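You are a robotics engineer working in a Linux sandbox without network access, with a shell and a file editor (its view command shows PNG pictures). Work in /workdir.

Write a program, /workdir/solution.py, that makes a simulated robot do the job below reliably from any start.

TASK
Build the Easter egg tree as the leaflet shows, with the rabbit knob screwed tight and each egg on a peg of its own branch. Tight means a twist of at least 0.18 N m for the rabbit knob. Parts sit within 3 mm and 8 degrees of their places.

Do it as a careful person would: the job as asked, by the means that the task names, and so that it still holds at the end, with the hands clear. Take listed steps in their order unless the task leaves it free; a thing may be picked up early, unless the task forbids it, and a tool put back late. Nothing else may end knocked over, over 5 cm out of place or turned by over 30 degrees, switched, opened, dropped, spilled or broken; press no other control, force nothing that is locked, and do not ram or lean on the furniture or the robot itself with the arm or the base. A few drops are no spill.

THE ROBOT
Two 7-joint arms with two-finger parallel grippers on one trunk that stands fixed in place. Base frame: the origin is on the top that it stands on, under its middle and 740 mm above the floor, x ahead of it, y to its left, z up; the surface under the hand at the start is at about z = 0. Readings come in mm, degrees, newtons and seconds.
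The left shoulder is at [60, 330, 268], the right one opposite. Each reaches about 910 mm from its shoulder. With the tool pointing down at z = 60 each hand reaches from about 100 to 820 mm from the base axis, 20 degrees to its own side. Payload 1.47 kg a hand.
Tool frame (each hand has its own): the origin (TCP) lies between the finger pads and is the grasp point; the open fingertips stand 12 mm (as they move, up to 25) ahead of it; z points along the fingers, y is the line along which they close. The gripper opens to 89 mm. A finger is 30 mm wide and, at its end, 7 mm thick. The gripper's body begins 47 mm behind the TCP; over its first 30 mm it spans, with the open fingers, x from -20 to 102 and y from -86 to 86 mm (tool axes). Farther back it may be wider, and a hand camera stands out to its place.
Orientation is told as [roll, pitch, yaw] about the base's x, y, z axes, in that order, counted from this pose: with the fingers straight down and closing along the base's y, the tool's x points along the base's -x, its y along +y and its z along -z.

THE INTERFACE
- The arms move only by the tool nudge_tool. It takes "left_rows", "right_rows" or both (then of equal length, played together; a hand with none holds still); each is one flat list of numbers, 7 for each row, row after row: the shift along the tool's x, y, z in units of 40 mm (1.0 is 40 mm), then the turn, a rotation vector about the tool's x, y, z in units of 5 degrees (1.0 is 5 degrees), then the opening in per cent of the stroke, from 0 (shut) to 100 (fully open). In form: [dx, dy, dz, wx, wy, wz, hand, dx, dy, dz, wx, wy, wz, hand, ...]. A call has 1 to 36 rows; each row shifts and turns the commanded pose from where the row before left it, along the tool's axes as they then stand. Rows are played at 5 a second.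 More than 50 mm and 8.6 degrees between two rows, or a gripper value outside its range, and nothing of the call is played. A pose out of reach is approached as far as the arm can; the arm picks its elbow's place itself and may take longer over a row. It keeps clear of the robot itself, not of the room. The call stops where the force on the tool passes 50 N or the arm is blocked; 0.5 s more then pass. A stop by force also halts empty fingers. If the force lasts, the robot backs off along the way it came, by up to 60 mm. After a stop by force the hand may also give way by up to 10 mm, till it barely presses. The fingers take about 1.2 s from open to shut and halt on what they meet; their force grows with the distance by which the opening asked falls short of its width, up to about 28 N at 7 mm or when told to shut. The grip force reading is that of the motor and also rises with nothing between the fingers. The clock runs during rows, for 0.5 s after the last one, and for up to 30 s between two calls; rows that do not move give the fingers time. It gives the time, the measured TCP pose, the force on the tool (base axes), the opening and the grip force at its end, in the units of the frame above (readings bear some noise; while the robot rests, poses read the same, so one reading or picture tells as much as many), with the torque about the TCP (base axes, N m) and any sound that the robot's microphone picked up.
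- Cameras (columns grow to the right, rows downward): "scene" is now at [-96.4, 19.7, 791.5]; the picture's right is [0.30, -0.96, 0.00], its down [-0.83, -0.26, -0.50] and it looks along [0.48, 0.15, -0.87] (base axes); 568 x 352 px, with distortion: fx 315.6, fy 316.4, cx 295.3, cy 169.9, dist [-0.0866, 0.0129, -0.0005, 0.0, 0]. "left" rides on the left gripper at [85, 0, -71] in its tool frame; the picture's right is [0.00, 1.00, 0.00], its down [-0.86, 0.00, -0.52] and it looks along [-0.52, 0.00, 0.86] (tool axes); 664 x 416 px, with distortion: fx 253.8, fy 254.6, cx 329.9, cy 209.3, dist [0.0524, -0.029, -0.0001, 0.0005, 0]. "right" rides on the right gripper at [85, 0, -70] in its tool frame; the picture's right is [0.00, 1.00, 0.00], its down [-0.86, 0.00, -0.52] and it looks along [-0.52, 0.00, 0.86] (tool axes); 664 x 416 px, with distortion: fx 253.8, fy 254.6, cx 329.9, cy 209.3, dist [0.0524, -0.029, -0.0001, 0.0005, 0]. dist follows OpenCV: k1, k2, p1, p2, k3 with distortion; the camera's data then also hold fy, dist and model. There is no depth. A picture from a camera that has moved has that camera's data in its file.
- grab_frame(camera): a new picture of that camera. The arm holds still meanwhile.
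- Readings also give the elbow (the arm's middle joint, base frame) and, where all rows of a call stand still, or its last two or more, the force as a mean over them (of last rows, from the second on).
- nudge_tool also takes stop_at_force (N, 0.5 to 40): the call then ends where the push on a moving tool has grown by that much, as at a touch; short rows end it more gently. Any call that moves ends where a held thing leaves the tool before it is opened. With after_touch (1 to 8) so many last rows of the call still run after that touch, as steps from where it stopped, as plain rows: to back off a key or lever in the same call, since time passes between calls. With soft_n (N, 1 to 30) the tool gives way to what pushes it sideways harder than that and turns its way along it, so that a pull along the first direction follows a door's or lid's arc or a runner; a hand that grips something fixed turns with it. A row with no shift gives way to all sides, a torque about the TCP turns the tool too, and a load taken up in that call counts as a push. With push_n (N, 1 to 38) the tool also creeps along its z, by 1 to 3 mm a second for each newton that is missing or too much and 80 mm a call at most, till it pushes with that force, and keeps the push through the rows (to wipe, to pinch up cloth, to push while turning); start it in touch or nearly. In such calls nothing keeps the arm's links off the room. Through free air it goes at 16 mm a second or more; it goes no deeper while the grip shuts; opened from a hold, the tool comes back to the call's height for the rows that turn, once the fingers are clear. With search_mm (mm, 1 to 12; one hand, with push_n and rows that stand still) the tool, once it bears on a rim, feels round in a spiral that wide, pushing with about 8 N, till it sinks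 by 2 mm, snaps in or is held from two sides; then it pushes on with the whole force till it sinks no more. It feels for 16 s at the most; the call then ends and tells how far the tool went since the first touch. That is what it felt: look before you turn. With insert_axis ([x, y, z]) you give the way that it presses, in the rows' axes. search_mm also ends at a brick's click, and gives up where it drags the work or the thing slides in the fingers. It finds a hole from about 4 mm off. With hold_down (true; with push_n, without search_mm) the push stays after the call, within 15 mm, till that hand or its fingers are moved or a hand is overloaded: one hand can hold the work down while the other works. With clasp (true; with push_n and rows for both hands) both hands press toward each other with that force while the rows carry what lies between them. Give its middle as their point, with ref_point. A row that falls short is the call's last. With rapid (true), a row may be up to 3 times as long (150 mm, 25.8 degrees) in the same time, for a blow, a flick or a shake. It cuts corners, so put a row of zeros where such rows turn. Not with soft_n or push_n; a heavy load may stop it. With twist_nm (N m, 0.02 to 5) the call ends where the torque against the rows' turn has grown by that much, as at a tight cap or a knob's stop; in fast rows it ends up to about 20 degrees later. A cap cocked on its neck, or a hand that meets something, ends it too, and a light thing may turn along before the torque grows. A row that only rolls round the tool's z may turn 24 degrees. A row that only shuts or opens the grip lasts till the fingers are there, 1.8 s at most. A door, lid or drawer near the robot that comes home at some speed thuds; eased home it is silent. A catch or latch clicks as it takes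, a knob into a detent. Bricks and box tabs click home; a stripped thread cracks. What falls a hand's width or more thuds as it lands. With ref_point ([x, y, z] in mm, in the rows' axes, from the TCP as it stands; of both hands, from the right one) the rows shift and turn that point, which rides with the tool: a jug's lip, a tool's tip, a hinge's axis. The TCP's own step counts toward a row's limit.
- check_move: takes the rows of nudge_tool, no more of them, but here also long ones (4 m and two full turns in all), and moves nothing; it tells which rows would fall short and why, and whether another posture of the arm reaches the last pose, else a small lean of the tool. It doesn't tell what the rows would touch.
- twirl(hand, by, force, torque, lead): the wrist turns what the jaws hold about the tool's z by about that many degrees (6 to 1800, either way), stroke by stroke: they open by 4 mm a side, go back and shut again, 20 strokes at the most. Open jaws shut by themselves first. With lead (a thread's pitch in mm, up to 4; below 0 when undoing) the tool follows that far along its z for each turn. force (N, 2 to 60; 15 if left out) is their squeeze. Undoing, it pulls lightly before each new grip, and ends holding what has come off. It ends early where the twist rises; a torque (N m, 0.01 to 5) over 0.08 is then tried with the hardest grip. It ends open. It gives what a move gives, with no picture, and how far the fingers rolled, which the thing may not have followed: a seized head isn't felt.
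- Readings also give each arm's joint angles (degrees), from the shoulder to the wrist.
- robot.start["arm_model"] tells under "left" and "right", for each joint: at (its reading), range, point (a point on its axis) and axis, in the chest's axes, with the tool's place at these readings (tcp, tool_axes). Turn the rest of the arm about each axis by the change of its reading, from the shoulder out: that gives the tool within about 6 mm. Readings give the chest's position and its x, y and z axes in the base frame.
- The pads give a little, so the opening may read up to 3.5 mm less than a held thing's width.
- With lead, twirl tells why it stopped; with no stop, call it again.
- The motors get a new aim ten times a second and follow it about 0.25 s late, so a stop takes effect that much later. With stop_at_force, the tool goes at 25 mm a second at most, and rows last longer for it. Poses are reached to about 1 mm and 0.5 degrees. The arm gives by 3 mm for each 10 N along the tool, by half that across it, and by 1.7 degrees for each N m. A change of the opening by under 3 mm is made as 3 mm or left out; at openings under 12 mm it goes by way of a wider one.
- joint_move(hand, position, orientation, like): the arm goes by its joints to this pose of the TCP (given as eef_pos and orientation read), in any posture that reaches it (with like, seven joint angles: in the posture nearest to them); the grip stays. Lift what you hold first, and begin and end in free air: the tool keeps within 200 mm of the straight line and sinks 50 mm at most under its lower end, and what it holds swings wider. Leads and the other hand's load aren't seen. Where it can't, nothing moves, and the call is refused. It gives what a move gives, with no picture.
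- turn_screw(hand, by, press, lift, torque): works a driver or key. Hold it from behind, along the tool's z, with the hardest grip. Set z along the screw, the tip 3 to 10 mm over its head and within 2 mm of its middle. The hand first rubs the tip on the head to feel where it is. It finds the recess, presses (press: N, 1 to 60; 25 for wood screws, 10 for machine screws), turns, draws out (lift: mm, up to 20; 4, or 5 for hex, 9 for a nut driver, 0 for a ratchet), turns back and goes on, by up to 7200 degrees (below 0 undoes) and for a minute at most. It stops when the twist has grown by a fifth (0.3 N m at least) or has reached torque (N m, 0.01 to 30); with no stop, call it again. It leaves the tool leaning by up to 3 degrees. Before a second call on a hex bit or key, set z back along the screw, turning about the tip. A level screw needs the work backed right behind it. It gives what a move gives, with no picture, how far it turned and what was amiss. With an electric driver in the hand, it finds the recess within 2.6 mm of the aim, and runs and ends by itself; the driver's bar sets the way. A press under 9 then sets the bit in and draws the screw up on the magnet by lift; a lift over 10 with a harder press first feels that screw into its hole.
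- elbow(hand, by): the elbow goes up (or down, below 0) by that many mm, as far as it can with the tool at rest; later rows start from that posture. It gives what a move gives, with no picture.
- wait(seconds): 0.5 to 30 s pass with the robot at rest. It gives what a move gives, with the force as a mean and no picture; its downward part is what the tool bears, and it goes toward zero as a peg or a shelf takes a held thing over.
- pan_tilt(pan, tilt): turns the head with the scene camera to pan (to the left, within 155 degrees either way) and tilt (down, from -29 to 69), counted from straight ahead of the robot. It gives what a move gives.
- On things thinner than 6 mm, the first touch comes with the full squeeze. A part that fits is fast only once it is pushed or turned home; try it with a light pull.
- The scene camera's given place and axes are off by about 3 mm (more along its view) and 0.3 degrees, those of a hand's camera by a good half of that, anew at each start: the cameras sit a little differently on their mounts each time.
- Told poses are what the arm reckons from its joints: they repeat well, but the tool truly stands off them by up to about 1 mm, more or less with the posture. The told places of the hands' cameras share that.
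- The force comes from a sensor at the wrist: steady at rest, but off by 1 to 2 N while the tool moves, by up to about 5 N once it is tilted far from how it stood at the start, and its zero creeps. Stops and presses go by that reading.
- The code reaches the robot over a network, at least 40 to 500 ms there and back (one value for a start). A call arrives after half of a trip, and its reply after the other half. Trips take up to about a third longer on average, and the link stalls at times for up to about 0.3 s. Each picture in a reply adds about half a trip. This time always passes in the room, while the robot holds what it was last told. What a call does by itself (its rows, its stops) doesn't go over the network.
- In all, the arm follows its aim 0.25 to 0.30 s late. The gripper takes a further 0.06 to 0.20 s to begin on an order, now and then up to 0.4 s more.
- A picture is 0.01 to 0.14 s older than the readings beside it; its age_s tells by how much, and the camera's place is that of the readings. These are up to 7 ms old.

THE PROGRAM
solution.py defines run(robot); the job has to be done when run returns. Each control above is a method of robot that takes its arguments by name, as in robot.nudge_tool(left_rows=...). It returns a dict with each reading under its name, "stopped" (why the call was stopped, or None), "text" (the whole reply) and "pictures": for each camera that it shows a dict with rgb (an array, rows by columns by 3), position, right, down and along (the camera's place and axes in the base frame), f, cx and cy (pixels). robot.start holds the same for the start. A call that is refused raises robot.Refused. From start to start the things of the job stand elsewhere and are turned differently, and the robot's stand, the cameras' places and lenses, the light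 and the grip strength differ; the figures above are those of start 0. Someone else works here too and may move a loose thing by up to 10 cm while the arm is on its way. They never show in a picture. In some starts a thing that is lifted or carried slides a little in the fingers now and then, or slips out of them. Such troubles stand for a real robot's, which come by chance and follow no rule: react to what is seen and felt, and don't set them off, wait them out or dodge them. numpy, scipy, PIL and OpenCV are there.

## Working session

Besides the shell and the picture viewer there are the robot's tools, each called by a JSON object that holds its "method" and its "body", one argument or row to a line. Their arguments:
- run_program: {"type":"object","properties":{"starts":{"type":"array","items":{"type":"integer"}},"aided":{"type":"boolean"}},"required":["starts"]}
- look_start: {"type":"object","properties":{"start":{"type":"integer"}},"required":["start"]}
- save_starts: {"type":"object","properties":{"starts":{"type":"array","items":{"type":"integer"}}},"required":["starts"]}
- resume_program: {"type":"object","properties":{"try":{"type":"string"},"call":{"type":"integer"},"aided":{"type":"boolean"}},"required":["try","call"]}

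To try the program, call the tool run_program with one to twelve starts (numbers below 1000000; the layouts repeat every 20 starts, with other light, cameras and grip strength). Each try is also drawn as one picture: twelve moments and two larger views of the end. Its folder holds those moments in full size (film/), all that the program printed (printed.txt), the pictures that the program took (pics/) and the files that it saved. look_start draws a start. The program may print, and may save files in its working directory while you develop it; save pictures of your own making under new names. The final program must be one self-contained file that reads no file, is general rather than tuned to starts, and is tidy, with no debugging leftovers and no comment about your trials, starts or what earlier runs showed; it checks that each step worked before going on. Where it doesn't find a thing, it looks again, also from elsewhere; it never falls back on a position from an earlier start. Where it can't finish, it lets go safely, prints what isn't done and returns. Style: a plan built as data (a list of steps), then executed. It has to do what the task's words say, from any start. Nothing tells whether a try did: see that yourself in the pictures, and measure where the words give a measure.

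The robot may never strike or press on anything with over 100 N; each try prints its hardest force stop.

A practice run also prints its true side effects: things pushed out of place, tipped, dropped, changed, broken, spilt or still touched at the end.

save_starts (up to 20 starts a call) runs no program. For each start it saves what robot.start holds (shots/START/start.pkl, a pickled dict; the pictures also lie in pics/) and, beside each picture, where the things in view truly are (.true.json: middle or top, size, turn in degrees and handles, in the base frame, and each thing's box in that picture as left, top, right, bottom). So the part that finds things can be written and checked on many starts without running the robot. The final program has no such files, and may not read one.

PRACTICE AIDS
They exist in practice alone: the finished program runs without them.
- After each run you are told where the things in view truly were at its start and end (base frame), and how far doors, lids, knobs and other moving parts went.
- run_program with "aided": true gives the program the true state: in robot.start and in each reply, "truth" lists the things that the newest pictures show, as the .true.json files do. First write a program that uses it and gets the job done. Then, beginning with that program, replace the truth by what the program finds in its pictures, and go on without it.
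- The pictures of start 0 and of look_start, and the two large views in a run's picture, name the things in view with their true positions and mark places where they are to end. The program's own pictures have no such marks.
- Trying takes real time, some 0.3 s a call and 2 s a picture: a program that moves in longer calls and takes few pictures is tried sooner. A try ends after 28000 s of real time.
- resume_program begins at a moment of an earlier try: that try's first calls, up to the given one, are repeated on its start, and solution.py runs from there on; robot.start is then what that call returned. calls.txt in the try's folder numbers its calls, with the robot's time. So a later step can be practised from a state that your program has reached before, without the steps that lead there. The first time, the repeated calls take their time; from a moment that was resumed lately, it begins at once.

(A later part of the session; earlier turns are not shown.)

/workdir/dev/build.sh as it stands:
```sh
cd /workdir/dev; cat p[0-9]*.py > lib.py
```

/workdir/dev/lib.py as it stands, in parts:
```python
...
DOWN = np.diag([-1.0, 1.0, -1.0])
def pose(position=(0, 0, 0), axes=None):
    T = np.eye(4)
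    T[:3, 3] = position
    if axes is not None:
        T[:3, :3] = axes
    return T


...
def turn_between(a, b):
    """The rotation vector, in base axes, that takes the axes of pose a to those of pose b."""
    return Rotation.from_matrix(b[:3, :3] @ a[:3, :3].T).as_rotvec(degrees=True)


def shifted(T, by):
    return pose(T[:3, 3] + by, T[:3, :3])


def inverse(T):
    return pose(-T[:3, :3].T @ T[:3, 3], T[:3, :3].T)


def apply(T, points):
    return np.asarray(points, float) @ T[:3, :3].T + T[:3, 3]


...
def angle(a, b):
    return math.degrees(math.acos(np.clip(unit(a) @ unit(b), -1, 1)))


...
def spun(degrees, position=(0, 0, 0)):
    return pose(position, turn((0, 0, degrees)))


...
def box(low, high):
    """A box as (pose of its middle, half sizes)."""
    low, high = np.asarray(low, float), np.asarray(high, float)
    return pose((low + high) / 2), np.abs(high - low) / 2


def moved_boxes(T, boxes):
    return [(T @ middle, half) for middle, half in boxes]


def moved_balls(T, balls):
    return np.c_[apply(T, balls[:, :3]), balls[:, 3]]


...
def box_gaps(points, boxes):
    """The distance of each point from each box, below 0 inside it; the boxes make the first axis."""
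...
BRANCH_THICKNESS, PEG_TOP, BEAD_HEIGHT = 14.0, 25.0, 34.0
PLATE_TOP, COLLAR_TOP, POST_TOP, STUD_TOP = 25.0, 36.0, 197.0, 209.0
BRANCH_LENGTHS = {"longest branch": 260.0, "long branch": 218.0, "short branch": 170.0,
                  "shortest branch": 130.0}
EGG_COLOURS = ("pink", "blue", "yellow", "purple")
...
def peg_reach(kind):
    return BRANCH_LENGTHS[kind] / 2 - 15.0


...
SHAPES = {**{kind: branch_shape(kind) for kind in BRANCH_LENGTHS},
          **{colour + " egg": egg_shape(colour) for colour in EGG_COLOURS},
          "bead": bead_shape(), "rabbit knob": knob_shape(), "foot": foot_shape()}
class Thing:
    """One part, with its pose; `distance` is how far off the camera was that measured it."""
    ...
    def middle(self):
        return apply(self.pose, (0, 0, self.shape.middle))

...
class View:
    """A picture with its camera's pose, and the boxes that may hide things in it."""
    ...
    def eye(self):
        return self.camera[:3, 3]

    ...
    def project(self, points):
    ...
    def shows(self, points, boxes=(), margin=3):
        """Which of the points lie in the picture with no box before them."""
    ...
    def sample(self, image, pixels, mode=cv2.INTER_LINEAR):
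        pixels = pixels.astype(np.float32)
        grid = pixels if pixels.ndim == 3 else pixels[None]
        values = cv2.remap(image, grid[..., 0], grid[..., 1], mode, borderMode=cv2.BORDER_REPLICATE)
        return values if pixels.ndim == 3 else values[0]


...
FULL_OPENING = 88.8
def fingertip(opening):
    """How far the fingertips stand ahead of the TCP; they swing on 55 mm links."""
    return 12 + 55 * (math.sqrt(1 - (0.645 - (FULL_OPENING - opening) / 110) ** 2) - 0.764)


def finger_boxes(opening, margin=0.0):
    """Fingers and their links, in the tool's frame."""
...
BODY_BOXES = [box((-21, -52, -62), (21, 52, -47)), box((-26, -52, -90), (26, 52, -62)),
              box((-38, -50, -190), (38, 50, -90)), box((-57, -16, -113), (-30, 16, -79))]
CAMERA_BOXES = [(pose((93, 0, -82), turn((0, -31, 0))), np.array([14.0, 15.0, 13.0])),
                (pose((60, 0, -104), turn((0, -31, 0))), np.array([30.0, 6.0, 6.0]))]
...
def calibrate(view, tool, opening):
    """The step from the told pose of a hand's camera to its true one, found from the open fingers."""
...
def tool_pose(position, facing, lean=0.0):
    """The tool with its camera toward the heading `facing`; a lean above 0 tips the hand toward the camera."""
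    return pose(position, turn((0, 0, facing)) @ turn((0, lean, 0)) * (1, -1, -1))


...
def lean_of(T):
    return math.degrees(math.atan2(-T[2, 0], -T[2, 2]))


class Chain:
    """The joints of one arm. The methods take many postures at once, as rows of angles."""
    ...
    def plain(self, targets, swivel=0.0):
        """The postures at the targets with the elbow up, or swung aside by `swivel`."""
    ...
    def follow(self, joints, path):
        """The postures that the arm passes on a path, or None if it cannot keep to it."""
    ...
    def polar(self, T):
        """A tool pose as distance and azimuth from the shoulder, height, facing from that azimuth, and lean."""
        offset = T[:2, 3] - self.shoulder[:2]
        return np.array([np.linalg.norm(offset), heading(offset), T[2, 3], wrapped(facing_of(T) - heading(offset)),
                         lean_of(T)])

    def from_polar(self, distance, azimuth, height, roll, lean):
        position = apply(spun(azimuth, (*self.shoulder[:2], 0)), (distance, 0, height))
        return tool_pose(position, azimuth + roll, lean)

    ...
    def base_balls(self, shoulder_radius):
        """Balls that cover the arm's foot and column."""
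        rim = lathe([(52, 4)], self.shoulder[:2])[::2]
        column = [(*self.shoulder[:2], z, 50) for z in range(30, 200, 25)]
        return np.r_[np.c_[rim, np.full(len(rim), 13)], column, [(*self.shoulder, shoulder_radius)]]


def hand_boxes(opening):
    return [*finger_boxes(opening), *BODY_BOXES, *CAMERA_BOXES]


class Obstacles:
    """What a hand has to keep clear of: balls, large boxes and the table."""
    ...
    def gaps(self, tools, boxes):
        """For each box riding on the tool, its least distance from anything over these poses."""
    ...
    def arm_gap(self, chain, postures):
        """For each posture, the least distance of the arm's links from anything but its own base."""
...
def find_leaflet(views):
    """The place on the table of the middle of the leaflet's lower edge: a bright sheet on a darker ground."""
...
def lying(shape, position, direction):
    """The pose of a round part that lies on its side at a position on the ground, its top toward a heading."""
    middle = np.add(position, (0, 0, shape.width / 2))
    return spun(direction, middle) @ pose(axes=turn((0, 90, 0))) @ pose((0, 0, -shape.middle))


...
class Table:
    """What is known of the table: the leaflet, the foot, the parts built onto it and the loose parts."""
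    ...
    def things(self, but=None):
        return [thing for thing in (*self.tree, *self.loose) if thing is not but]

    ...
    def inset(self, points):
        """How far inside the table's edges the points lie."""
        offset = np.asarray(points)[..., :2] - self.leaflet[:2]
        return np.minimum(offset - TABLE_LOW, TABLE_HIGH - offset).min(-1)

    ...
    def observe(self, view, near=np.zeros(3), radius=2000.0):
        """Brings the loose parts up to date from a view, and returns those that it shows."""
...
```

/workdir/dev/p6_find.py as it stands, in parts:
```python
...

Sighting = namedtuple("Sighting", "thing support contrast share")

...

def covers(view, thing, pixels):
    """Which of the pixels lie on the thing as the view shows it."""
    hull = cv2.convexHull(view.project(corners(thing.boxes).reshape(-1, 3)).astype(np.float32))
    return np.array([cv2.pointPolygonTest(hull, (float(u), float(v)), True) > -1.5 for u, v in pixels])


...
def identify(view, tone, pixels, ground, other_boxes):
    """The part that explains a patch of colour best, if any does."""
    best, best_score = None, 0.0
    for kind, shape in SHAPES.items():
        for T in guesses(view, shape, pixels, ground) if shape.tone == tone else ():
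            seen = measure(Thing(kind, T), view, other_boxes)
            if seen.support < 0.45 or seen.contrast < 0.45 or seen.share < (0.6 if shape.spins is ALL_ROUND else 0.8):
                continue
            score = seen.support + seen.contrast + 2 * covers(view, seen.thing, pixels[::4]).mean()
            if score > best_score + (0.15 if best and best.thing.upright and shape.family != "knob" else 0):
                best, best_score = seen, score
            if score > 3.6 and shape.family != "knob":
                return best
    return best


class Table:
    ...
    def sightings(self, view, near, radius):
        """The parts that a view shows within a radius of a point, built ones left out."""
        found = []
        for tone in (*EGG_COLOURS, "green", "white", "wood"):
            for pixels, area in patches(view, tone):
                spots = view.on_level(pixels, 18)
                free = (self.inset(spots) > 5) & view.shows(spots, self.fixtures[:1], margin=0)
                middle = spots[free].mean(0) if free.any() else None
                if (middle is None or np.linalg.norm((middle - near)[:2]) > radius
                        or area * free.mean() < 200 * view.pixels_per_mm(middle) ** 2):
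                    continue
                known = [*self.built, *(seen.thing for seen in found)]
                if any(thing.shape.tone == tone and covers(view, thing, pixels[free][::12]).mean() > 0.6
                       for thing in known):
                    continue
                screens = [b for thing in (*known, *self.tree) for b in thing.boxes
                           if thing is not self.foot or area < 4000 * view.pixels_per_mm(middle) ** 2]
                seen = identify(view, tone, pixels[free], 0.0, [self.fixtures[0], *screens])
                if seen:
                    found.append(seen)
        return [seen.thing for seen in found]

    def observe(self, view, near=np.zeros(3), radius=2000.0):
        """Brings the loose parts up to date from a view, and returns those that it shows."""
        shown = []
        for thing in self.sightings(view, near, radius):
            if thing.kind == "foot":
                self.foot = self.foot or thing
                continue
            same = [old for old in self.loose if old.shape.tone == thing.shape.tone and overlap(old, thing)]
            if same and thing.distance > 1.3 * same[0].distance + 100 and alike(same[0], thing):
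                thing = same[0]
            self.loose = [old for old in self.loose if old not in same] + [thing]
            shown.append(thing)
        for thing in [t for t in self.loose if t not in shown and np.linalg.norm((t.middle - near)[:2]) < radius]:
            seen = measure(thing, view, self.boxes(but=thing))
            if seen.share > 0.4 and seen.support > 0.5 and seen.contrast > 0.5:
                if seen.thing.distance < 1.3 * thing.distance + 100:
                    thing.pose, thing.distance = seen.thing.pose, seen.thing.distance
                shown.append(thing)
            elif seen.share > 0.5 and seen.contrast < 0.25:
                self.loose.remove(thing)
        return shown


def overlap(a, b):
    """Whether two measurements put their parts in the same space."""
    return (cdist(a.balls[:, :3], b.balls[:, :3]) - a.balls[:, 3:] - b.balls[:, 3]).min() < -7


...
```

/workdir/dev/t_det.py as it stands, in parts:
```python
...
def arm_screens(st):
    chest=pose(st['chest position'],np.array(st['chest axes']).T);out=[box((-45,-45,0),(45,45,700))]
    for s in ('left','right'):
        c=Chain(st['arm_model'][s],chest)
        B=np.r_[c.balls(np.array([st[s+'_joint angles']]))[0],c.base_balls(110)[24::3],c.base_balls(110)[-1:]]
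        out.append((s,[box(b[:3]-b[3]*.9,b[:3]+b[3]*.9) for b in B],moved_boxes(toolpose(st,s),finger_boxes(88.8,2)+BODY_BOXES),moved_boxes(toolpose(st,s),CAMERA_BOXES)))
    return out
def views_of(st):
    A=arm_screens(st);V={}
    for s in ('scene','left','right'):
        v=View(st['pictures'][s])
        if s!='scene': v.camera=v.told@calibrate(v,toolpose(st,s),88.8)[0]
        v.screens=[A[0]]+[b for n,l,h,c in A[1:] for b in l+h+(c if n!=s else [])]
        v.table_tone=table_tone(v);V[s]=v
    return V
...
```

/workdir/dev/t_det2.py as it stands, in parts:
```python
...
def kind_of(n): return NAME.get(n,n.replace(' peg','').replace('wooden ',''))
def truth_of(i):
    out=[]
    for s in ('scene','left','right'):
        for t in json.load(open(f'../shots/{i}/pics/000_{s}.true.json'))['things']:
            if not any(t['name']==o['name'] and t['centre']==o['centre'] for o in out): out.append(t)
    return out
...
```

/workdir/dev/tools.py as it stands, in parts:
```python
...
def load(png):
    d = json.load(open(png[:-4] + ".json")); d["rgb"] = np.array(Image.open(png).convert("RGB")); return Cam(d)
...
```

View /workdir/pics/a.png

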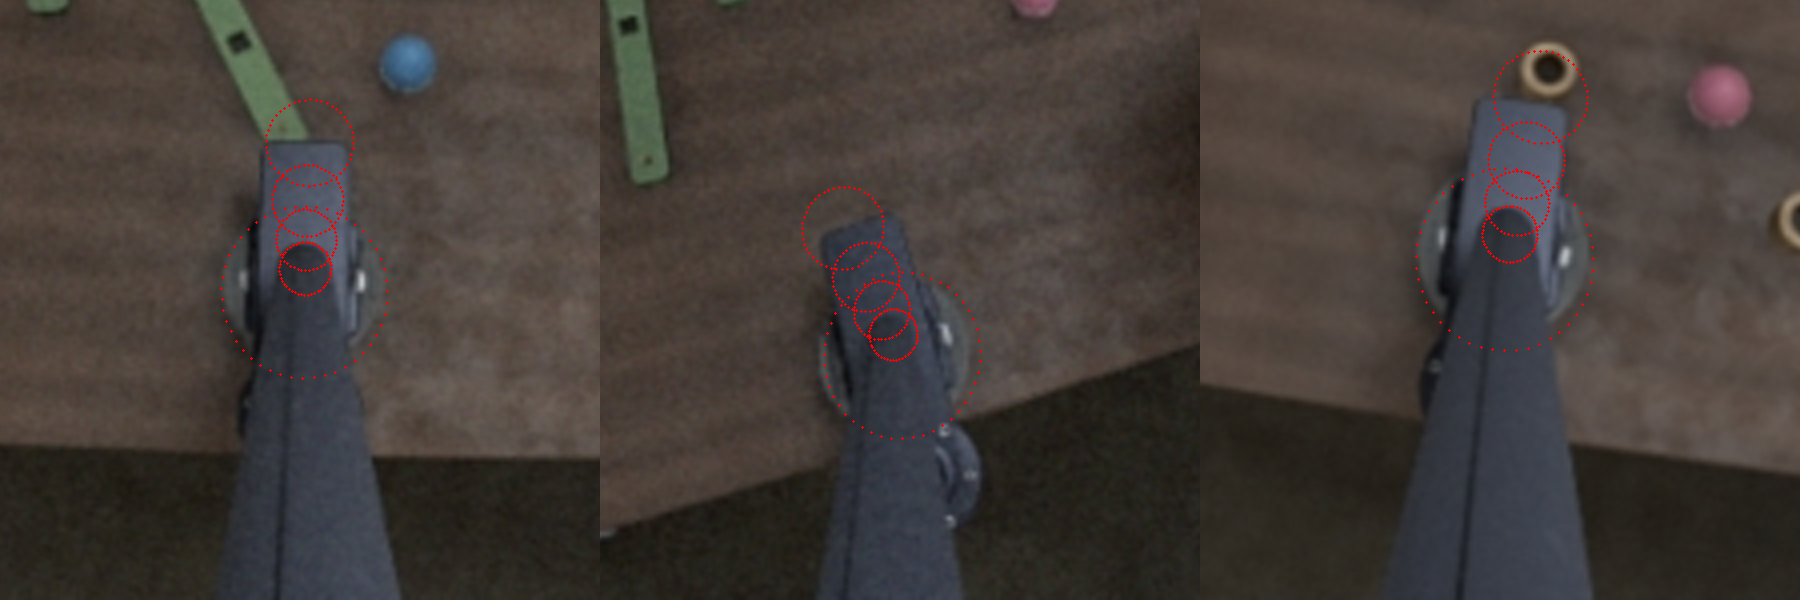

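View /workdir/runs/006_start0/film.png

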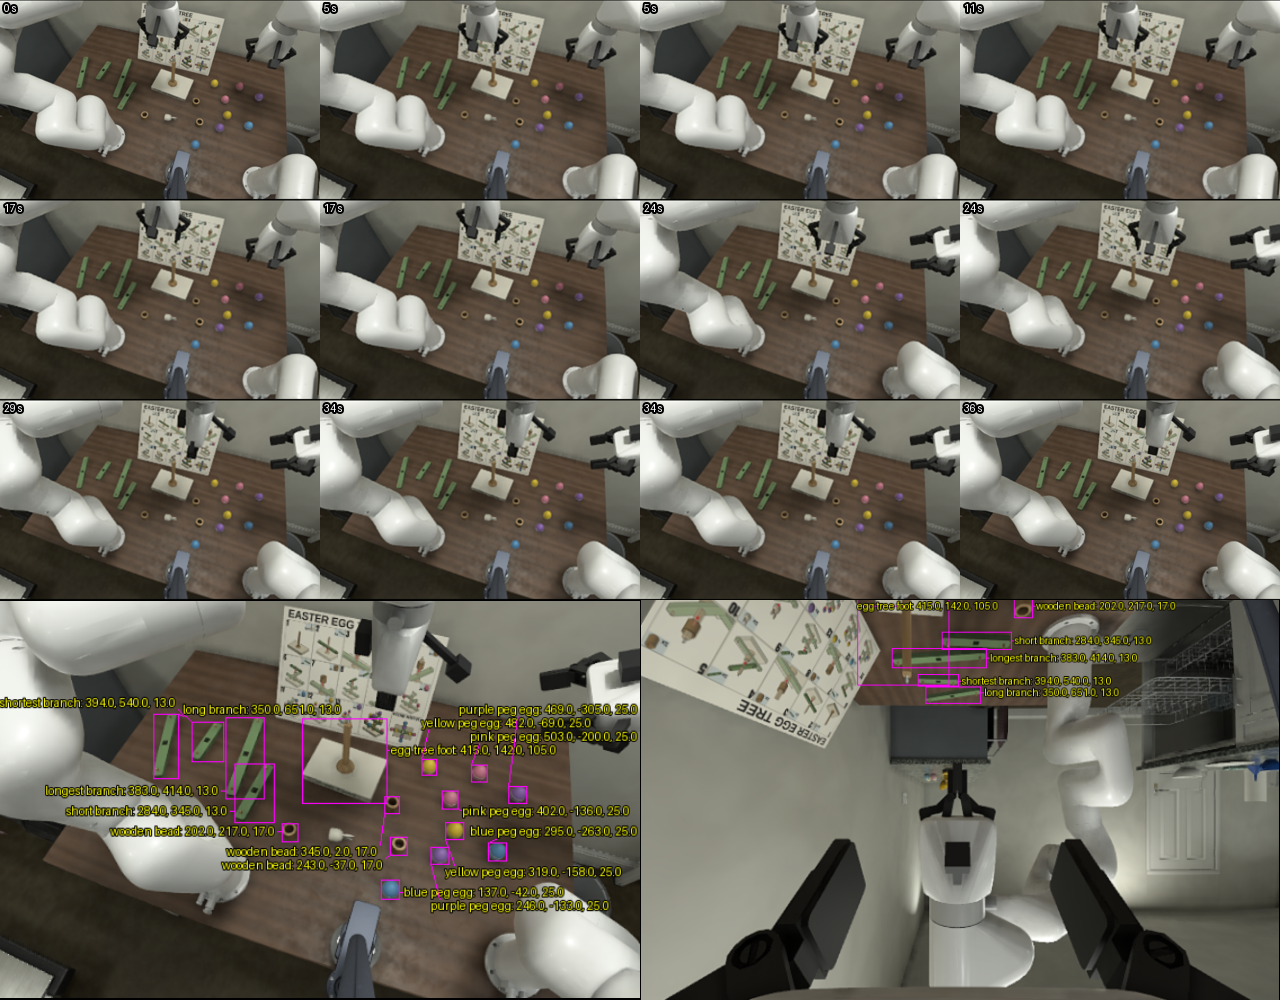

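```bash
cd /workdir/dev; python3 - <<'E'
s=open('p6_find.py').read()
s=s.replace('''Sighting = namedtuple''','''MAST_BOXES = [box((-52, -52, 0), (52, 52, 110)), box((-120, -28, 110), (30, 28, 390))]

Sighting = namedtuple''').replace('228.0\n\nMAST','228.0\nMAST')
s=s.replace('''def covers(view''','''def whole_branch(view, branch, other_boxes):
    """Whether the view shows both ends of the branch, and the hole half way between them."""
    half = BRANCH_LENGTHS[branch.kind] / 2
    beyond = apply(branch.pose, [(x, 0, BRANCH_THICKNESS) for x in (-half - 9, half + 9)])
    hole, *wood = view.sample(view.light, view.project(apply(branch.pose, [(x, 0, BRANCH_THICKNESS) for x in (0, -15, 15)])))
    return view.shows(beyond, other_boxes).all() and hole < min(wood) - 0.12


def covers(view''')
s=s.replace('''            score = seen.support''','''            if shape.family == "branch" and not whole_branch(view, seen.thing, other_boxes):
                continue
            score = seen.support''')
s=s.replace('''for tone in (*EGG_COLOURS, "green", "white", "wood"):''','''for tone in (*EGG_COLOURS, "green", "white", "wood"):''')
s=s.replace('''        for thing in [t for t in self.loose if t not in shown''','''        self.loose = [thing for thing in self.loose if not (self.foot and overlap(thing, self.foot))]
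        for thing in [t for t in self.loose if t not in shown''')
open('p6_find.py','w').write(s)
s=open('t_det.py').read()
s=s.replace('out=[box((-45,-45,0),(45,45,700))]','out=[0]').replace('v.screens=[A[0]]+','v.screens=MAST_BOXES+')
open('t_det.py','w').write(s)
E
sh build.sh; python3 t_det2.py
```

```text
0 15 1.3 ['MISS blue egg [137.0, -42.0, 25.0]', 'MISS short branch [284.0, 345.0, 13.0]', 'EXTRA rabbit knob [225. 110.  16.] up=False d=419'] [1.7 3.9 5.2]
1 14 1.1 ['MISS long branch [252.0, 326.0, 13.0]', 'MISS bead [226.0, -419.0, 17.0]', 'MISS blue egg [237.0, -578.0, 25.0]', 'EXTRA rabbit knob [ 302. -305.   16.] up=False d=389'] [4.1 4.2 4.8]
2 15 1.3 ['MISS blue egg [181.0, -316.0, 25.0]', 'MISS shortest branch [212.0, 419.0, 13.0]', 'EXTRA rabbit knob [428.  76.  16.] up=False d=546'] [ 3.3  6.8 13.5]
3 15 1.2 ['MISS longest branch [389.0, 312.0, 13.0]', 'MISS shortest branch [279.0, 387.0, 13.0]', 'EXTRA rabbit knob [ 465. -259.   16.] up=False d=427'] [2.8 2.9 3.8]
4 15 1.4 ['MISS longest branch [341.0, 311.0, 13.0]', 'MISS shortest branch [363.0, 376.0, 13.0]', 'EXTRA rabbit knob [ 355. -164.   16.] up=False d=357'] [3.4 3.5 3.6]
5 16 1.6 ['MISS long branch [372.0, 437.0, 13.0]', 'EXTRA rabbit knob [ 451. -158.   16.] up=False d=427'] [2.5 2.7 6.3]
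6 17 1.4 ['EXTRA rabbit knob [209. -53.  16.] up=False d=833'] [4.8 5.4 6.3]
7 13 1.5 ['MISS longest branch [315.0, 308.0, 13.0]', 'MISS pink egg [233.0, -39.0, 25.0]', 'MISS pink egg [292.0, -78.0, 25.0]', 'MISS purple egg [222.0, -309.0, 25.0]', 'EXTRA rabbit knob [450. -53.  16.] up=False d=342'] [3.5 7.1 8.4]
8 15 1.5 ['MISS longest branch [502.0, 405.0, 13.0]', 'MISS long branch [183.0, 480.0, 13.0]', 'MISS blue egg [141.0, 16.0, 25.0]', 'EXTRA bead [500. 443.  16.] up=False d=1064', 'EXTRA rabbit knob [256.  76.  16.] up=False d=419'] [2.2 5.4 7.8]
9 13 1.2 ['MISS long branch [475.0, 408.0, 13.0]', 'MISS short branch [166.0, 49.0, 13.0]', 'MISS purple egg [159.0, -333.0, 25.0]'] [2.  3.7 4.1]
10 13 1.3 ['MISS pink egg [255.0, -357.0, 25.0]', 'MISS long branch [321.0, 482.0, 13.0]', 'MISS bead [115.0, -14.0, 17.0]', 'MISS blue egg [238.0, -428.0, 25.0]', 'EXTRA rabbit knob [186.  80.  16.] up=False d=824'] [3.3 3.4 6.4]
11 14 1.2 ['MISS long branch [273.0, 619.0, 13.0]', 'MISS short branch [293.0, 366.0, 13.0]', 'MISS shortest branch [350.0, 480.0, 13.0]', 'EXTRA rabbit knob [ 317. -312.   16.] up=False d=365'] [5.9 6.1 6.3]
12 15 1.3 ['MISS long branch [372.0, 333.0, 13.0]'] [2.  2.1 2.3]
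13 14 1.1 ['MISS pink egg [319.0, -456.0, 25.0]', 'MISS long branch [520.0, 483.0, 13.0]'] [ 1.8  3.  15.7]
14 13 1.0 ['MISS longest branch [345.0, 331.0, 13.0]', 'MISS pink egg [225.0, -358.0, 25.0]', 'MISS long branch [179.0, 456.0, 13.0]', 'MISS shortest branch [328.0, 627.0, 13.0]', 'EXTRA rabbit knob [411. 246.  16.] up=False d=341'] [9.5 9.6 9.9]
15 16 1.7 ['MISS long branch [198.0, 512.0, 13.0]', 'EXTRA rabbit knob [490. 171.  14.] up=True d=549'] [6.7 8.1 8.3]
16 17 1.3 ['EXTRA rabbit knob [ 658. -434.   16.] up=False d=1158'] [4.2 5.  5.6]
17 14 1.6 ['MISS long branch [274.0, 477.0, 13.0]', 'MISS short branch [193.0, 226.0, 13.0]', 'MISS purple egg [313.0, -383.0, 25.0]', 'EXTRA rabbit knob [235.  26.  16.] up=False d=844'] [3.7 3.8 5.7]
18 15 1.4 ['MISS blue egg [217.0, -370.0, 25.0]', 'MISS purple egg [261.0, -543.0, 25.0]', 'EXTRA rabbit knob [ 441. -381.   16.] up=False d=392'] [2.5 3.7 6. ]
19 14 1.8 ['MISS longest branch [414.0, 521.0, 13.0]', 'MISS long branch [388.0, 427.0, 13.0]', 'MISS shortest branch [315.0, 303.0, 13.0]', 'EXTRA rabbit knob [388. -71.  16.] up=False d=405'] [3.2 3.9 5.2]
```

```bash
cd /workdir/dev; cat > p7_robot.py <<'E'
# ---------------------------------------------------------------- driving an arm

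class Trouble(Exception):
    """Something went wrong that calls for a new look and another attempt."""


class Hand:
    """One arm with its gripper and camera. `load` is the part that it holds, posed in the tool's frame."""

    def __init__(self, robot, side):
        start = robot.start
        self.robot, self.side = robot, side
        self.chain = Chain(start["arm_model"][side], pose(start["chest position"], np.array(start["chest axes"]).T))
        self.read(start)
        self.grip, self.load = FULL_OPENING, None
        view = View(start["pictures"][side])
        self.mount = inverse(self.tool) @ view.told
        self.correction, _ = calibrate(view, self.tool, self.opening)
        self.table_tone = None

    def read(self, reply):
        value = {name: reply[f"{self.side}_{name}"]
                 for name in ("eef_pos", "orientation", "joint angles", "gripper_width", "force")}
        axes = Rotation.from_euler("xyz", value["orientation"], degrees=True).as_matrix() @ DOWN
        self.tool = pose(value["eef_pos"], axes)
        self.joints, self.opening = np.array(value["joint angles"]), value["gripper_width"]
        self.force = np.array(value["force"])

    def call(self, name, **arguments):
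        try:
            reply = getattr(self.robot, name)(**arguments)
        except self.robot.Refused as refusal:
            raise Trouble(f"{name} was refused: {refusal}") from None
        self.read(reply)
        return reply

    def rows(self, path):
        rows = []
        for a, b in itertools.pairwise([self.tool, *path]):
            step = inverse(a) @ b
            rows.append([*step[:3, 3] / 40, *turn_between(np.eye(4), step) / 5, 100 * self.grip / FULL_OPENING])
        return np.array(rows)

    def play(self, path, **options):
        """Plays a path; gives the reason if it was stopped."""
        rows = self.rows(path)
        for k in range(0, len(rows), 36):
            reply = self.call("nudge_tool", **{self.side + "_rows": rows[k:k + 36].ravel().tolist()}, **options)
            if reply["stopped"]:
                return reply["stopped"]
        return None

    def travel(self, path):
        """Plays a path through free air and comes to rest at its end."""
        stopped = self.play([*path, path[-1]])
        if stopped or np.linalg.norm(self.tool[:3, 3] - path[-1][:3, 3]) > 6:
            raise Trouble(f"the {self.side} hand did not arrive: {stopped or 'out of reach'}")

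    def go(self, *waypoints, stride=36.0):
        self.travel(self.chain.path([self.tool, *waypoints], stride))

    def feel(self, legs, force):
        """Moves gently along (pose, stride) legs; tells whether it touched something on the way."""
        path = [self.tool]
        for goal, stride in legs:
            path += self.chain.path([path[-1], goal], stride)
        stopped = self.play(path[1:], stop_at_force=force)
        self.check_load()
        return stopped is not None

    def in_reach(self, path):
        """Whether the robot itself finds a path clear of its own body and within its joints' ranges."""
        rows = self.rows(path[len(path) % 2 - 1::-2][::-1] if len(path) > 36 else path)[:36]
        return "fall short" not in self.robot.check_move(**{self.side + "_rows": rows.ravel().tolist()})["text"]

    def swing(self, goal, posture):
        """Takes the empty hand by its joints to a pose high above everything."""
        orientation = Rotation.from_matrix(goal[:3, :3] @ DOWN).as_euler("xyz", degrees=True)
        self.call("joint_move", hand=self.side, position=goal[:3, 3].tolist(), orientation=orientation.tolist(),
                  like=posture.tolist())
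        if np.linalg.norm(self.tool[:3, 3] - goal[:3, 3]) > 10:
            raise Trouble(f"the {self.side} arm did not swing round")

    def set_grip(self, opening):
        self.grip = opening
        self.play([self.tool, self.tool])

    def check_load(self):
        if self.load and self.opening < self.load.shape.width - 9:
            kind, self.load = self.load.kind, None
            raise Trouble(f"the {kind} slipped out of the {self.side} hand")

    def boxes(self):
        return [*hand_boxes(self.opening), *(self.load.boxes if self.load else ())]

    def balls(self):
        """Balls that cover the whole arm."""
        hand = moved_balls(self.tool, np.array([(0, 0, -15, 62), (0, 0, -100, 62), (85, 0, -85, 35)]))
        return np.r_[self.chain.base_balls(125), self.chain.balls(self.joints[None])[0], hand]

    def screens(self, own_camera):
        """Boxes round the arm, where they may hide things from a camera."""
        links = np.r_[self.chain.base_balls(100)[24::2], self.chain.balls(self.joints[None])[0][:-2]]
        hand = [*finger_boxes(self.opening, 1.0), *BODY_BOXES, *([] if own_camera else CAMERA_BOXES)]
        return [box(b[:3] - 0.8 * b[3], b[:3] + 0.8 * b[3]) for b in links] + moved_boxes(self.tool, hand)


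E
cat > p8_plan.py <<'E'
# ---------------------------------------------------------------- choosing grasps and ways

Grasp = namedtuple("Grasp", "pose cost")
Approach = namedtuple("Approach", "cost tool")
Move = namedtuple("Move", "cost hand thing grasp pick place rise gate posture")

FINGER_ROOM = 15.0
SAFE_HEIGHT = 360.0


def grasp(shape, height, bite, lean=0.0, offset=0.0, cost=0.0):
    """A grasp in the part's frame, with the fingertips `bite` past a point at that height and offset."""
    return Grasp(tool_pose((offset, 0, height), 0, lean) @ pose((0, 0, bite - fingertip(shape.width))), cost)


def fitting_grasps(kind):
    """The grasps by which a part can be put on the tree, the best first."""
    shape = SHAPES[kind]
    if shape.family == "branch":
        offsets = [x for x in (0, 20, 42, 58, 76, 88) if x < BRANCH_LENGTHS[kind] / 2 - 18]
        return [grasp(shape, 7, 4.5, offset=x, cost=x / 30) for x in offsets]
    if shape.family == "bead":
        return [grasp(shape, 18, 9), *(grasp(shape, 21, 8, lean, cost=lean / 20) for lean in (35, 41))]
    if shape.family == "egg":
        return [grasp(shape, 20, 8, lean, cost=abs(lean) / 8) for lean in (0, 10, -12, 20, -25, 30)]
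    return [grasp(shape, 13, 8)]


def handling_grasps(thing, stand_up):
    """The grasps by which a part can be moved on the table, or stood up if it lies on its side."""
    shape = thing.shape
    if shape.family == "branch":
        offsets = [x for x in (0, 25, -25, 50, -50, 80, -80) if abs(x) < BRANCH_LENGTHS[thing.kind] / 2 - 18]
        return [grasp(shape, 7, 4.5, offset=x, cost=abs(x) / 30) for x in offsets]
    if thing.upright:
        return [grasp(shape, max(shape.middle, 17), 6, lean, cost=abs(lean) / 10) for lean in (0, -15, 15, -30, 30, -45)]
    if stand_up:
        return [grasp(shape, max(shape.middle, 18), 3, lean, cost=cost)
                for lean, cost in ((-55, 0), (-60, 0.5), (35, 1), (-65, 1.5), (30, 2))]
    return [grasp(shape, shape.middle, 6, lean, cost=abs(abs(lean) - 90) / 10) for lean in (90, -90, 70, -70, 110, -110)]


def crowding(gaps):
    """The cost of the gaps between the hand's boxes and other things."""
    return np.inf if gaps.min() < 2 else float((np.maximum(14 - gaps, 0) ** 2).sum() / 60)


def rising(T, rise):
    return [shifted(T, Z * h) for h in np.linspace(0, rise, 2 + int(rise / 14))]


def pick_rise(thing, tool):
    """How far above its grasp the hand waits, so that the fingertips are well over the part."""
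    top = (thing.balls[:, 2] + thing.balls[:, 3]).max()
    return max(top, 36) + 36 - apply(tool, (0, 0, fingertip(thing.shape.width)))[2]


class Planner:
    """Finds out which hand can take a part where, and by which way."""

    def __init__(self, table, hands):
        self.table, self.hands = table, hands
        self.banned = []

    def obstacles(self, hand=None, but=None):
        """All that is in the way of a hand; with no hand given, only what stands still."""
        balls = [thing.balls for thing in self.table.things(but)] + [h.chain.base_balls(70) for h in self.hands]
        for other in self.hands:
            if hand is not None and other is not hand:
                park, posture = self.parking(other)
                balls += [other.chain.base_balls(125)[-1:], other.chain.balls(posture[None])[0]]
        return Obstacles(balls, [*self.table.fixtures, *MAST_BOXES, box((-200, -45, 390), (-10, 45, 850))])

    @staticmethod
    def parking(hand):
        park = hand.chain.from_polar(300, 75 * np.sign(hand.chain.shoulder[1]), SAFE_HEIGHT + 30, 0, 0)
        return park, hand.chain.plain([park])[0][0]

    def approaches(self, poses, shape, hold, rise, but):
        """For each hand, the tool poses by which it can come straight down on a part at one of these poses."""
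        tools = [T @ spun(spin) @ hold.pose for T in poses for spin in shape.spins]
        tools = [T for T in tools if abs(T[2, 1]) < 0.1 and T[2, 2] < -0.35]
        still, boxes = self.obstacles(but=but), hand_boxes(shape.width + FINGER_ROOM)
        found = [Approach(crowding(still.gaps(rising(T, rise(T)), boxes)), T) for T in tools]
        found = [a for a in found if a.cost < np.inf]
        result = {hand: [] for hand in self.hands}
        for hand in self.hands if found else ():
            postures, reached = hand.chain.plain([a.tool for a in found])
            slack, gap = hand.chain.slack(postures), self.obstacles(hand, but).arm_gap(hand.chain, postures)
            strain = (np.maximum(25 - slack, 0) + np.maximum(25 - gap, 0)) / 8 + np.abs(postures[:, 6]) / 400
            for a, ok, extra in zip(found, reached & (slack > -20) & (gap > -15), strain):
                if ok and not any(h is hand and np.abs(a.tool - T).max() < 6 and angle(a.tool[:3, 0], T[:3, 0]) < 20
                                  for h, T in self.banned):
                    result[hand].append(Approach(a.cost + extra, a.tool))
            result[hand].sort(key=lambda a: a.cost)
        return result

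    def route(self, hand, start, joints, goal, boxes, obstacles):
        """The lowest clear way between two poses as (path, last posture), or None."""
        chain = hand.chain
        needed = min(20, 0.8 * obstacles.gaps([start, goal], boxes).min())
        for level, drawn_in in itertools.product(range(0, 420, 45), (False, True)):
            if 0 < level <= min(start[2, 3], goal[2, 3]):
                continue
            over = []
            for T in (start, goal):
                distance, azimuth, height, roll, lean = chain.polar(T)
                over.append(chain.from_polar(np.clip(distance, 290, 540) if drawn_in else distance, azimuth,
                                             max(height, level), roll, lean))
            waypoints = [start, *over, goal]
            if obstacles.gaps(chain.path(waypoints, 18), boxes).min() >= needed:
                path = chain.path(waypoints)
                postures = chain.follow(joints, path)
                if postures is not None and obstacles.arm_gap(chain, postures).min() > 0:
                    return path, postures[-1]
        return None

    def gate(self, hand, T):
        """The pose high over T from which the hand comes down to it."""
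        distance, azimuth, _, roll, _ = hand.chain.polar(T)
        return hand.chain.from_polar(np.clip(distance, 280, 540), azimuth, SAFE_HEIGHT, roll, 0)

    def rehearse(self, move):
        """Goes through a whole move in thought; gives it with the posture to begin in, or None."""
        hand, chain, shape = move.hand, move.hand.chain, move.thing.shape
        around = self.obstacles(hand, move.thing)
        over_pick = shifted(move.pick, Z * pick_rise(move.thing, move.pick))
        over_place = shifted(move.place, Z * move.rise)
        loaded = [*hand_boxes(shape.width), *moved_boxes(inverse(move.grasp), shape.boxes)]
        gate = self.gate(hand, over_pick)

        def dip(joints, top, bottom):
            postures = chain.follow(joints, chain.path([top, bottom, top]))
            return postures[-1] if postures is not None and around.arm_gap(chain, postures).min() > 0 else None

        for swivel in (0, 40, -40):
            (posture,), (reached,) = chain.plain([gate], swivel)
            way = reached and self.route(hand, gate, posture, over_pick, hand_boxes(shape.width + FINGER_ROOM),
                                         self.obstacles(hand))
            joints = dip(way[1], over_pick, move.pick) if way else None
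            way = joints is not None and self.route(hand, over_pick, joints, over_place, loaded, around)
            if way and dip(way[1], over_place, move.place) is not None:
                return move._replace(gate=gate, posture=posture)
        return None

    def best_move(self, thing, grasps, targets, rise):
        """The easiest move that takes a part to one of the target poses, coming down on it from `rise` above."""
        best = None
        for hold in sorted(grasps, key=lambda g: g.cost):
            if best and best.cost < hold.cost + 1.5:
                break
            places = self.approaches(targets, thing.shape, hold, lambda T: rise, thing)
            if not any(places.values()):
                continue
            picks = self.approaches([thing.pose], thing.shape, hold, lambda T: pick_rise(thing, T), thing)
            moves = [Move(hold.cost + a.cost + b.cost + abs(hand.chain.polar(a.tool)[3] - hand.chain.polar(b.tool)[3]) / 200,
                          hand, thing, hold.pose, a.tool, b.tool, rise, None, None)
                     for hand in self.hands for a in picks[hand][:5] for b in places[hand][:5]]
            moves = sorted((m for m in moves if not best or m.cost < best.cost), key=lambda m: m.cost)
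            best = next(filter(None, map(self.rehearse, moves[:8])), best)
        return best

    def free_spots(self, thing):
        """Roomy places on the table, the handiest first."""
        grid = np.array([(x, y, 0.0) for x in range(130, 520, 25) for y in range(-560, 561, 25)])
        around = self.obstacles(but=thing)
        room = np.minimum((cdist(grid[:, :2], around.balls[:, :2]) - around.balls[:, 3]).min(1),
                          np.minimum(box_gaps(grid + 20 * Z, around.boxes).min(0), self.table.inset(grid) - 40))
        reach = np.array([np.linalg.norm(grid[:, :2] - hand.chain.shoulder[:2], axis=1) for hand in self.hands])
        merit = (np.minimum(room, 110) - np.maximum(np.abs(reach - 420) - 150, 0).sum(0) / 5
                 - np.linalg.norm(grid - thing.middle, axis=1) / 25)
        spots = []
        for k in np.argsort(-merit):
            if room[k] > 35 and all(np.linalg.norm(grid[k] - spot) > 70 for spot in spots):
                spots.append(grid[k])
        return spots[:8]

    def shift_move(self, thing, targets, rise, depth=2):
        """A move on the table after which the part can be fitted, or can be stood up and then fitted."""
        for stand_up in (True,) if thing.upright else (True, False)[:depth]:
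            for spot in self.free_spots(thing):
                if stand_up:
                    turns = range(0, 180, 20) if thing.shape.family == "branch" else (0,)
                    poses = [spun(degrees, spot) for degrees in turns]
                else:
                    poses = [spun(degrees, spot) @ shifted(thing.pose, -thing.middle * (1, 1, 0))
                             for degrees in range(0, 360, 30)]
                around = self.obstacles(but=thing)
                poses = [T for T in poses if around.gaps([shifted(T, 12 * Z)], thing.shape.boxes).min() > 12]
                move = self.best_move(thing, handling_grasps(thing, stand_up), poses, 60)
                if move and self.leads_on(move, targets, rise):
                    return move
        return None

    def leads_on(self, move, targets, rise):
        thing, before = move.thing, move.thing.pose
        thing.pose = move.place @ inverse(move.grasp)
        onward = (self.best_move(thing, fitting_grasps(thing.kind), targets, rise) if thing.upright
                  else self.shift_move(thing, targets, rise, 1))
        thing.pose = before
        return onward is not None


E
sh build.sh; cat > t_plan.py <<'E'
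from t_det2 import *
class Fake:
    class Refused(Exception): pass
    def __init__(s,st): s.start=st
KNOB={}
def world(i):
    st=pickle.load(open(f'../shots/{i}/start.pkl','rb'));V=views_of(st)
    tb=Table(find_leaflet(V.values()))
    for v in V.values(): tb.observe(v)
    knob=[t for t in tb.loose if t.kind=='rabbit knob' and not t.upright]
    tb.loose=[];tb.foot=None
    for t in truth_of(i):
        k=kind_of(t['name']);T=spun(t['yaw'],(*t['centre'][:2],0))
        if k=='foot': tb.foot=Thing(k,T)
        elif k=='rabbit knob':
            if not knob: knob=[Thing(k,lying(SHAPES[k],(*t['centre'][:2],0),t['yaw']))]
        else: tb.loose.append(Thing(k,T))
    if not knob: knob=[Thing('rabbit knob',lying(SHAPES['rabbit knob'],{15:(490,171,0),9:(215,-395,0)}.get(i,(300,0,0)),0))]
    tb.loose+=knob
    r=Fake(st);return tb,[Hand(r,'left'),Hand(r,'right')]
SEQ=[('longest branch',36,0),('bead',50,0),('long branch',84,90),('bead',98,0),('short branch',132,0),('bead',146,0),('shortest branch',180,90),('rabbit knob',194,0)]
def desc(m): return f"{m.hand.side[0]} c={m.cost:.1f} off={m.grasp[0,3]:.0f} lean={lean_of(m.grasp):.0f} roll={m.hand.chain.polar(m.pick)[3]:.0f}>{m.hand.chain.polar(m.place)[3]:.0f} J3={m.posture[2]:.0f}"
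def run(i,verbose=True):
    tb,hands=world(i);P=Planner(tb,hands);out=[]
    steps=[(k,tb.foot.pose@spun(y,(0,0,z)),STUD_TOP+25-z) for k,z,y in SEQ]
    for c,(k,z,y) in zip(EGG_COLOURS,SEQ[::2]):
        steps+=[(c+' egg',tb.foot.pose@spun(y,(0,0,z))@pose((s*peg_reach(k),0,14)),36) for s in (1,-1)]
    for k,T,rise in steps:
        t=time.time()
        for rep in range(4):
            c=[x for x in tb.loose if x.kind==k]
            if not c: out.append(f'{k}: none');break
            ms=[m for m in (P.best_move(x,fitting_grasps(k),[T],rise) for x in c if x.upright) if m]
            if ms:
                m=min(ms,key=lambda m:m.cost);tb.loose.remove(m.thing);m.thing.pose=T;tb.built.append(m.thing);out.append(f'{k}: {desc(m)} {time.time()-t:.1f}s');break
            m=next(filter(None,(P.shift_move(x,[T],rise) for x in c)),None)
            if not m: out.append(f'{k}: FAIL {[x.middle.round() for x in c]} {time.time()-t:.1f}s');break
            out.append(f'  SHIFT {k} {m.thing.middle.round()} -> {m.place[:2,3].round()} {desc(m)} {time.time()-t:.1f}s');m.thing.pose=m.place@inverse(m.grasp)
    print('start',i);print('\n'.join(o for o in out if verbose or 'SHIFT' in o or 'FAIL' in o or 'none' in o or float(o.split('c=')[1].split()[0])>9),flush=True)
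if __name__=='__main__':
    for i in map(int,sys.argv[1:] or range(20)): run(i,len(sys.argv)>1)
E
python3 t_plan.py 0
```

```text
start 0
longest branch: l c=6.2 off=76 lean=-0 roll=-6>-59 J3=0 0.1s
bead: l c=4.6 off=11 lean=41 roll=129>126 J3=39 0.6s
long branch: l c=6.0 off=76 lean=-0 roll=-24>18 J3=0 0.1s
bead: r c=4.5 off=11 lean=41 roll=131>120 J3=0 0.8s
short branch: l c=7.2 off=42 lean=-0 roll=-7>-63 J3=0 0.1s
bead: r c=3.9 off=9 lean=35 roll=-133>-133 J3=-0 0.9s
shortest branch: l c=4.2 off=0 lean=-0 roll=-35>22 J3=-0 0.1s
  SHIFT rabbit knob [225. 110.  16.] -> [208. 102.] r c=8.2 off=12 lean=35 roll=28>4 J3=41 5.7s
rabbit knob: r c=1.8 off=0 lean=-0 roll=-26>-59 J3=0 5.8s
pink egg: l c=1.9 off=3 lean=10 roll=-108>-69 J3=0 2.0s
pink egg: l c=2.5 off=-3 lean=-12 roll=-32>-85 J3=0 7.5s
blue egg: l c=1.9 off=3 lean=10 roll=-10>-12 J3=0 5.4s
blue egg: r c=2.6 off=3 lean=10 roll=-10>97 J3=0 0.2s
yellow egg: r c=0.1 off=0 lean=-0 roll=16>5 J3=0 0.2s
yellow egg: l c=0.3 off=0 lean=-0 roll=-33>-48 J3=0 0.1s
purple egg: l c=0.1 off=0 lean=-0 roll=-4>5 J3=0 0.2s
purple egg: r c=0.3 off=0 lean=-0 roll=-31>-48 J3=0 0.1s
```

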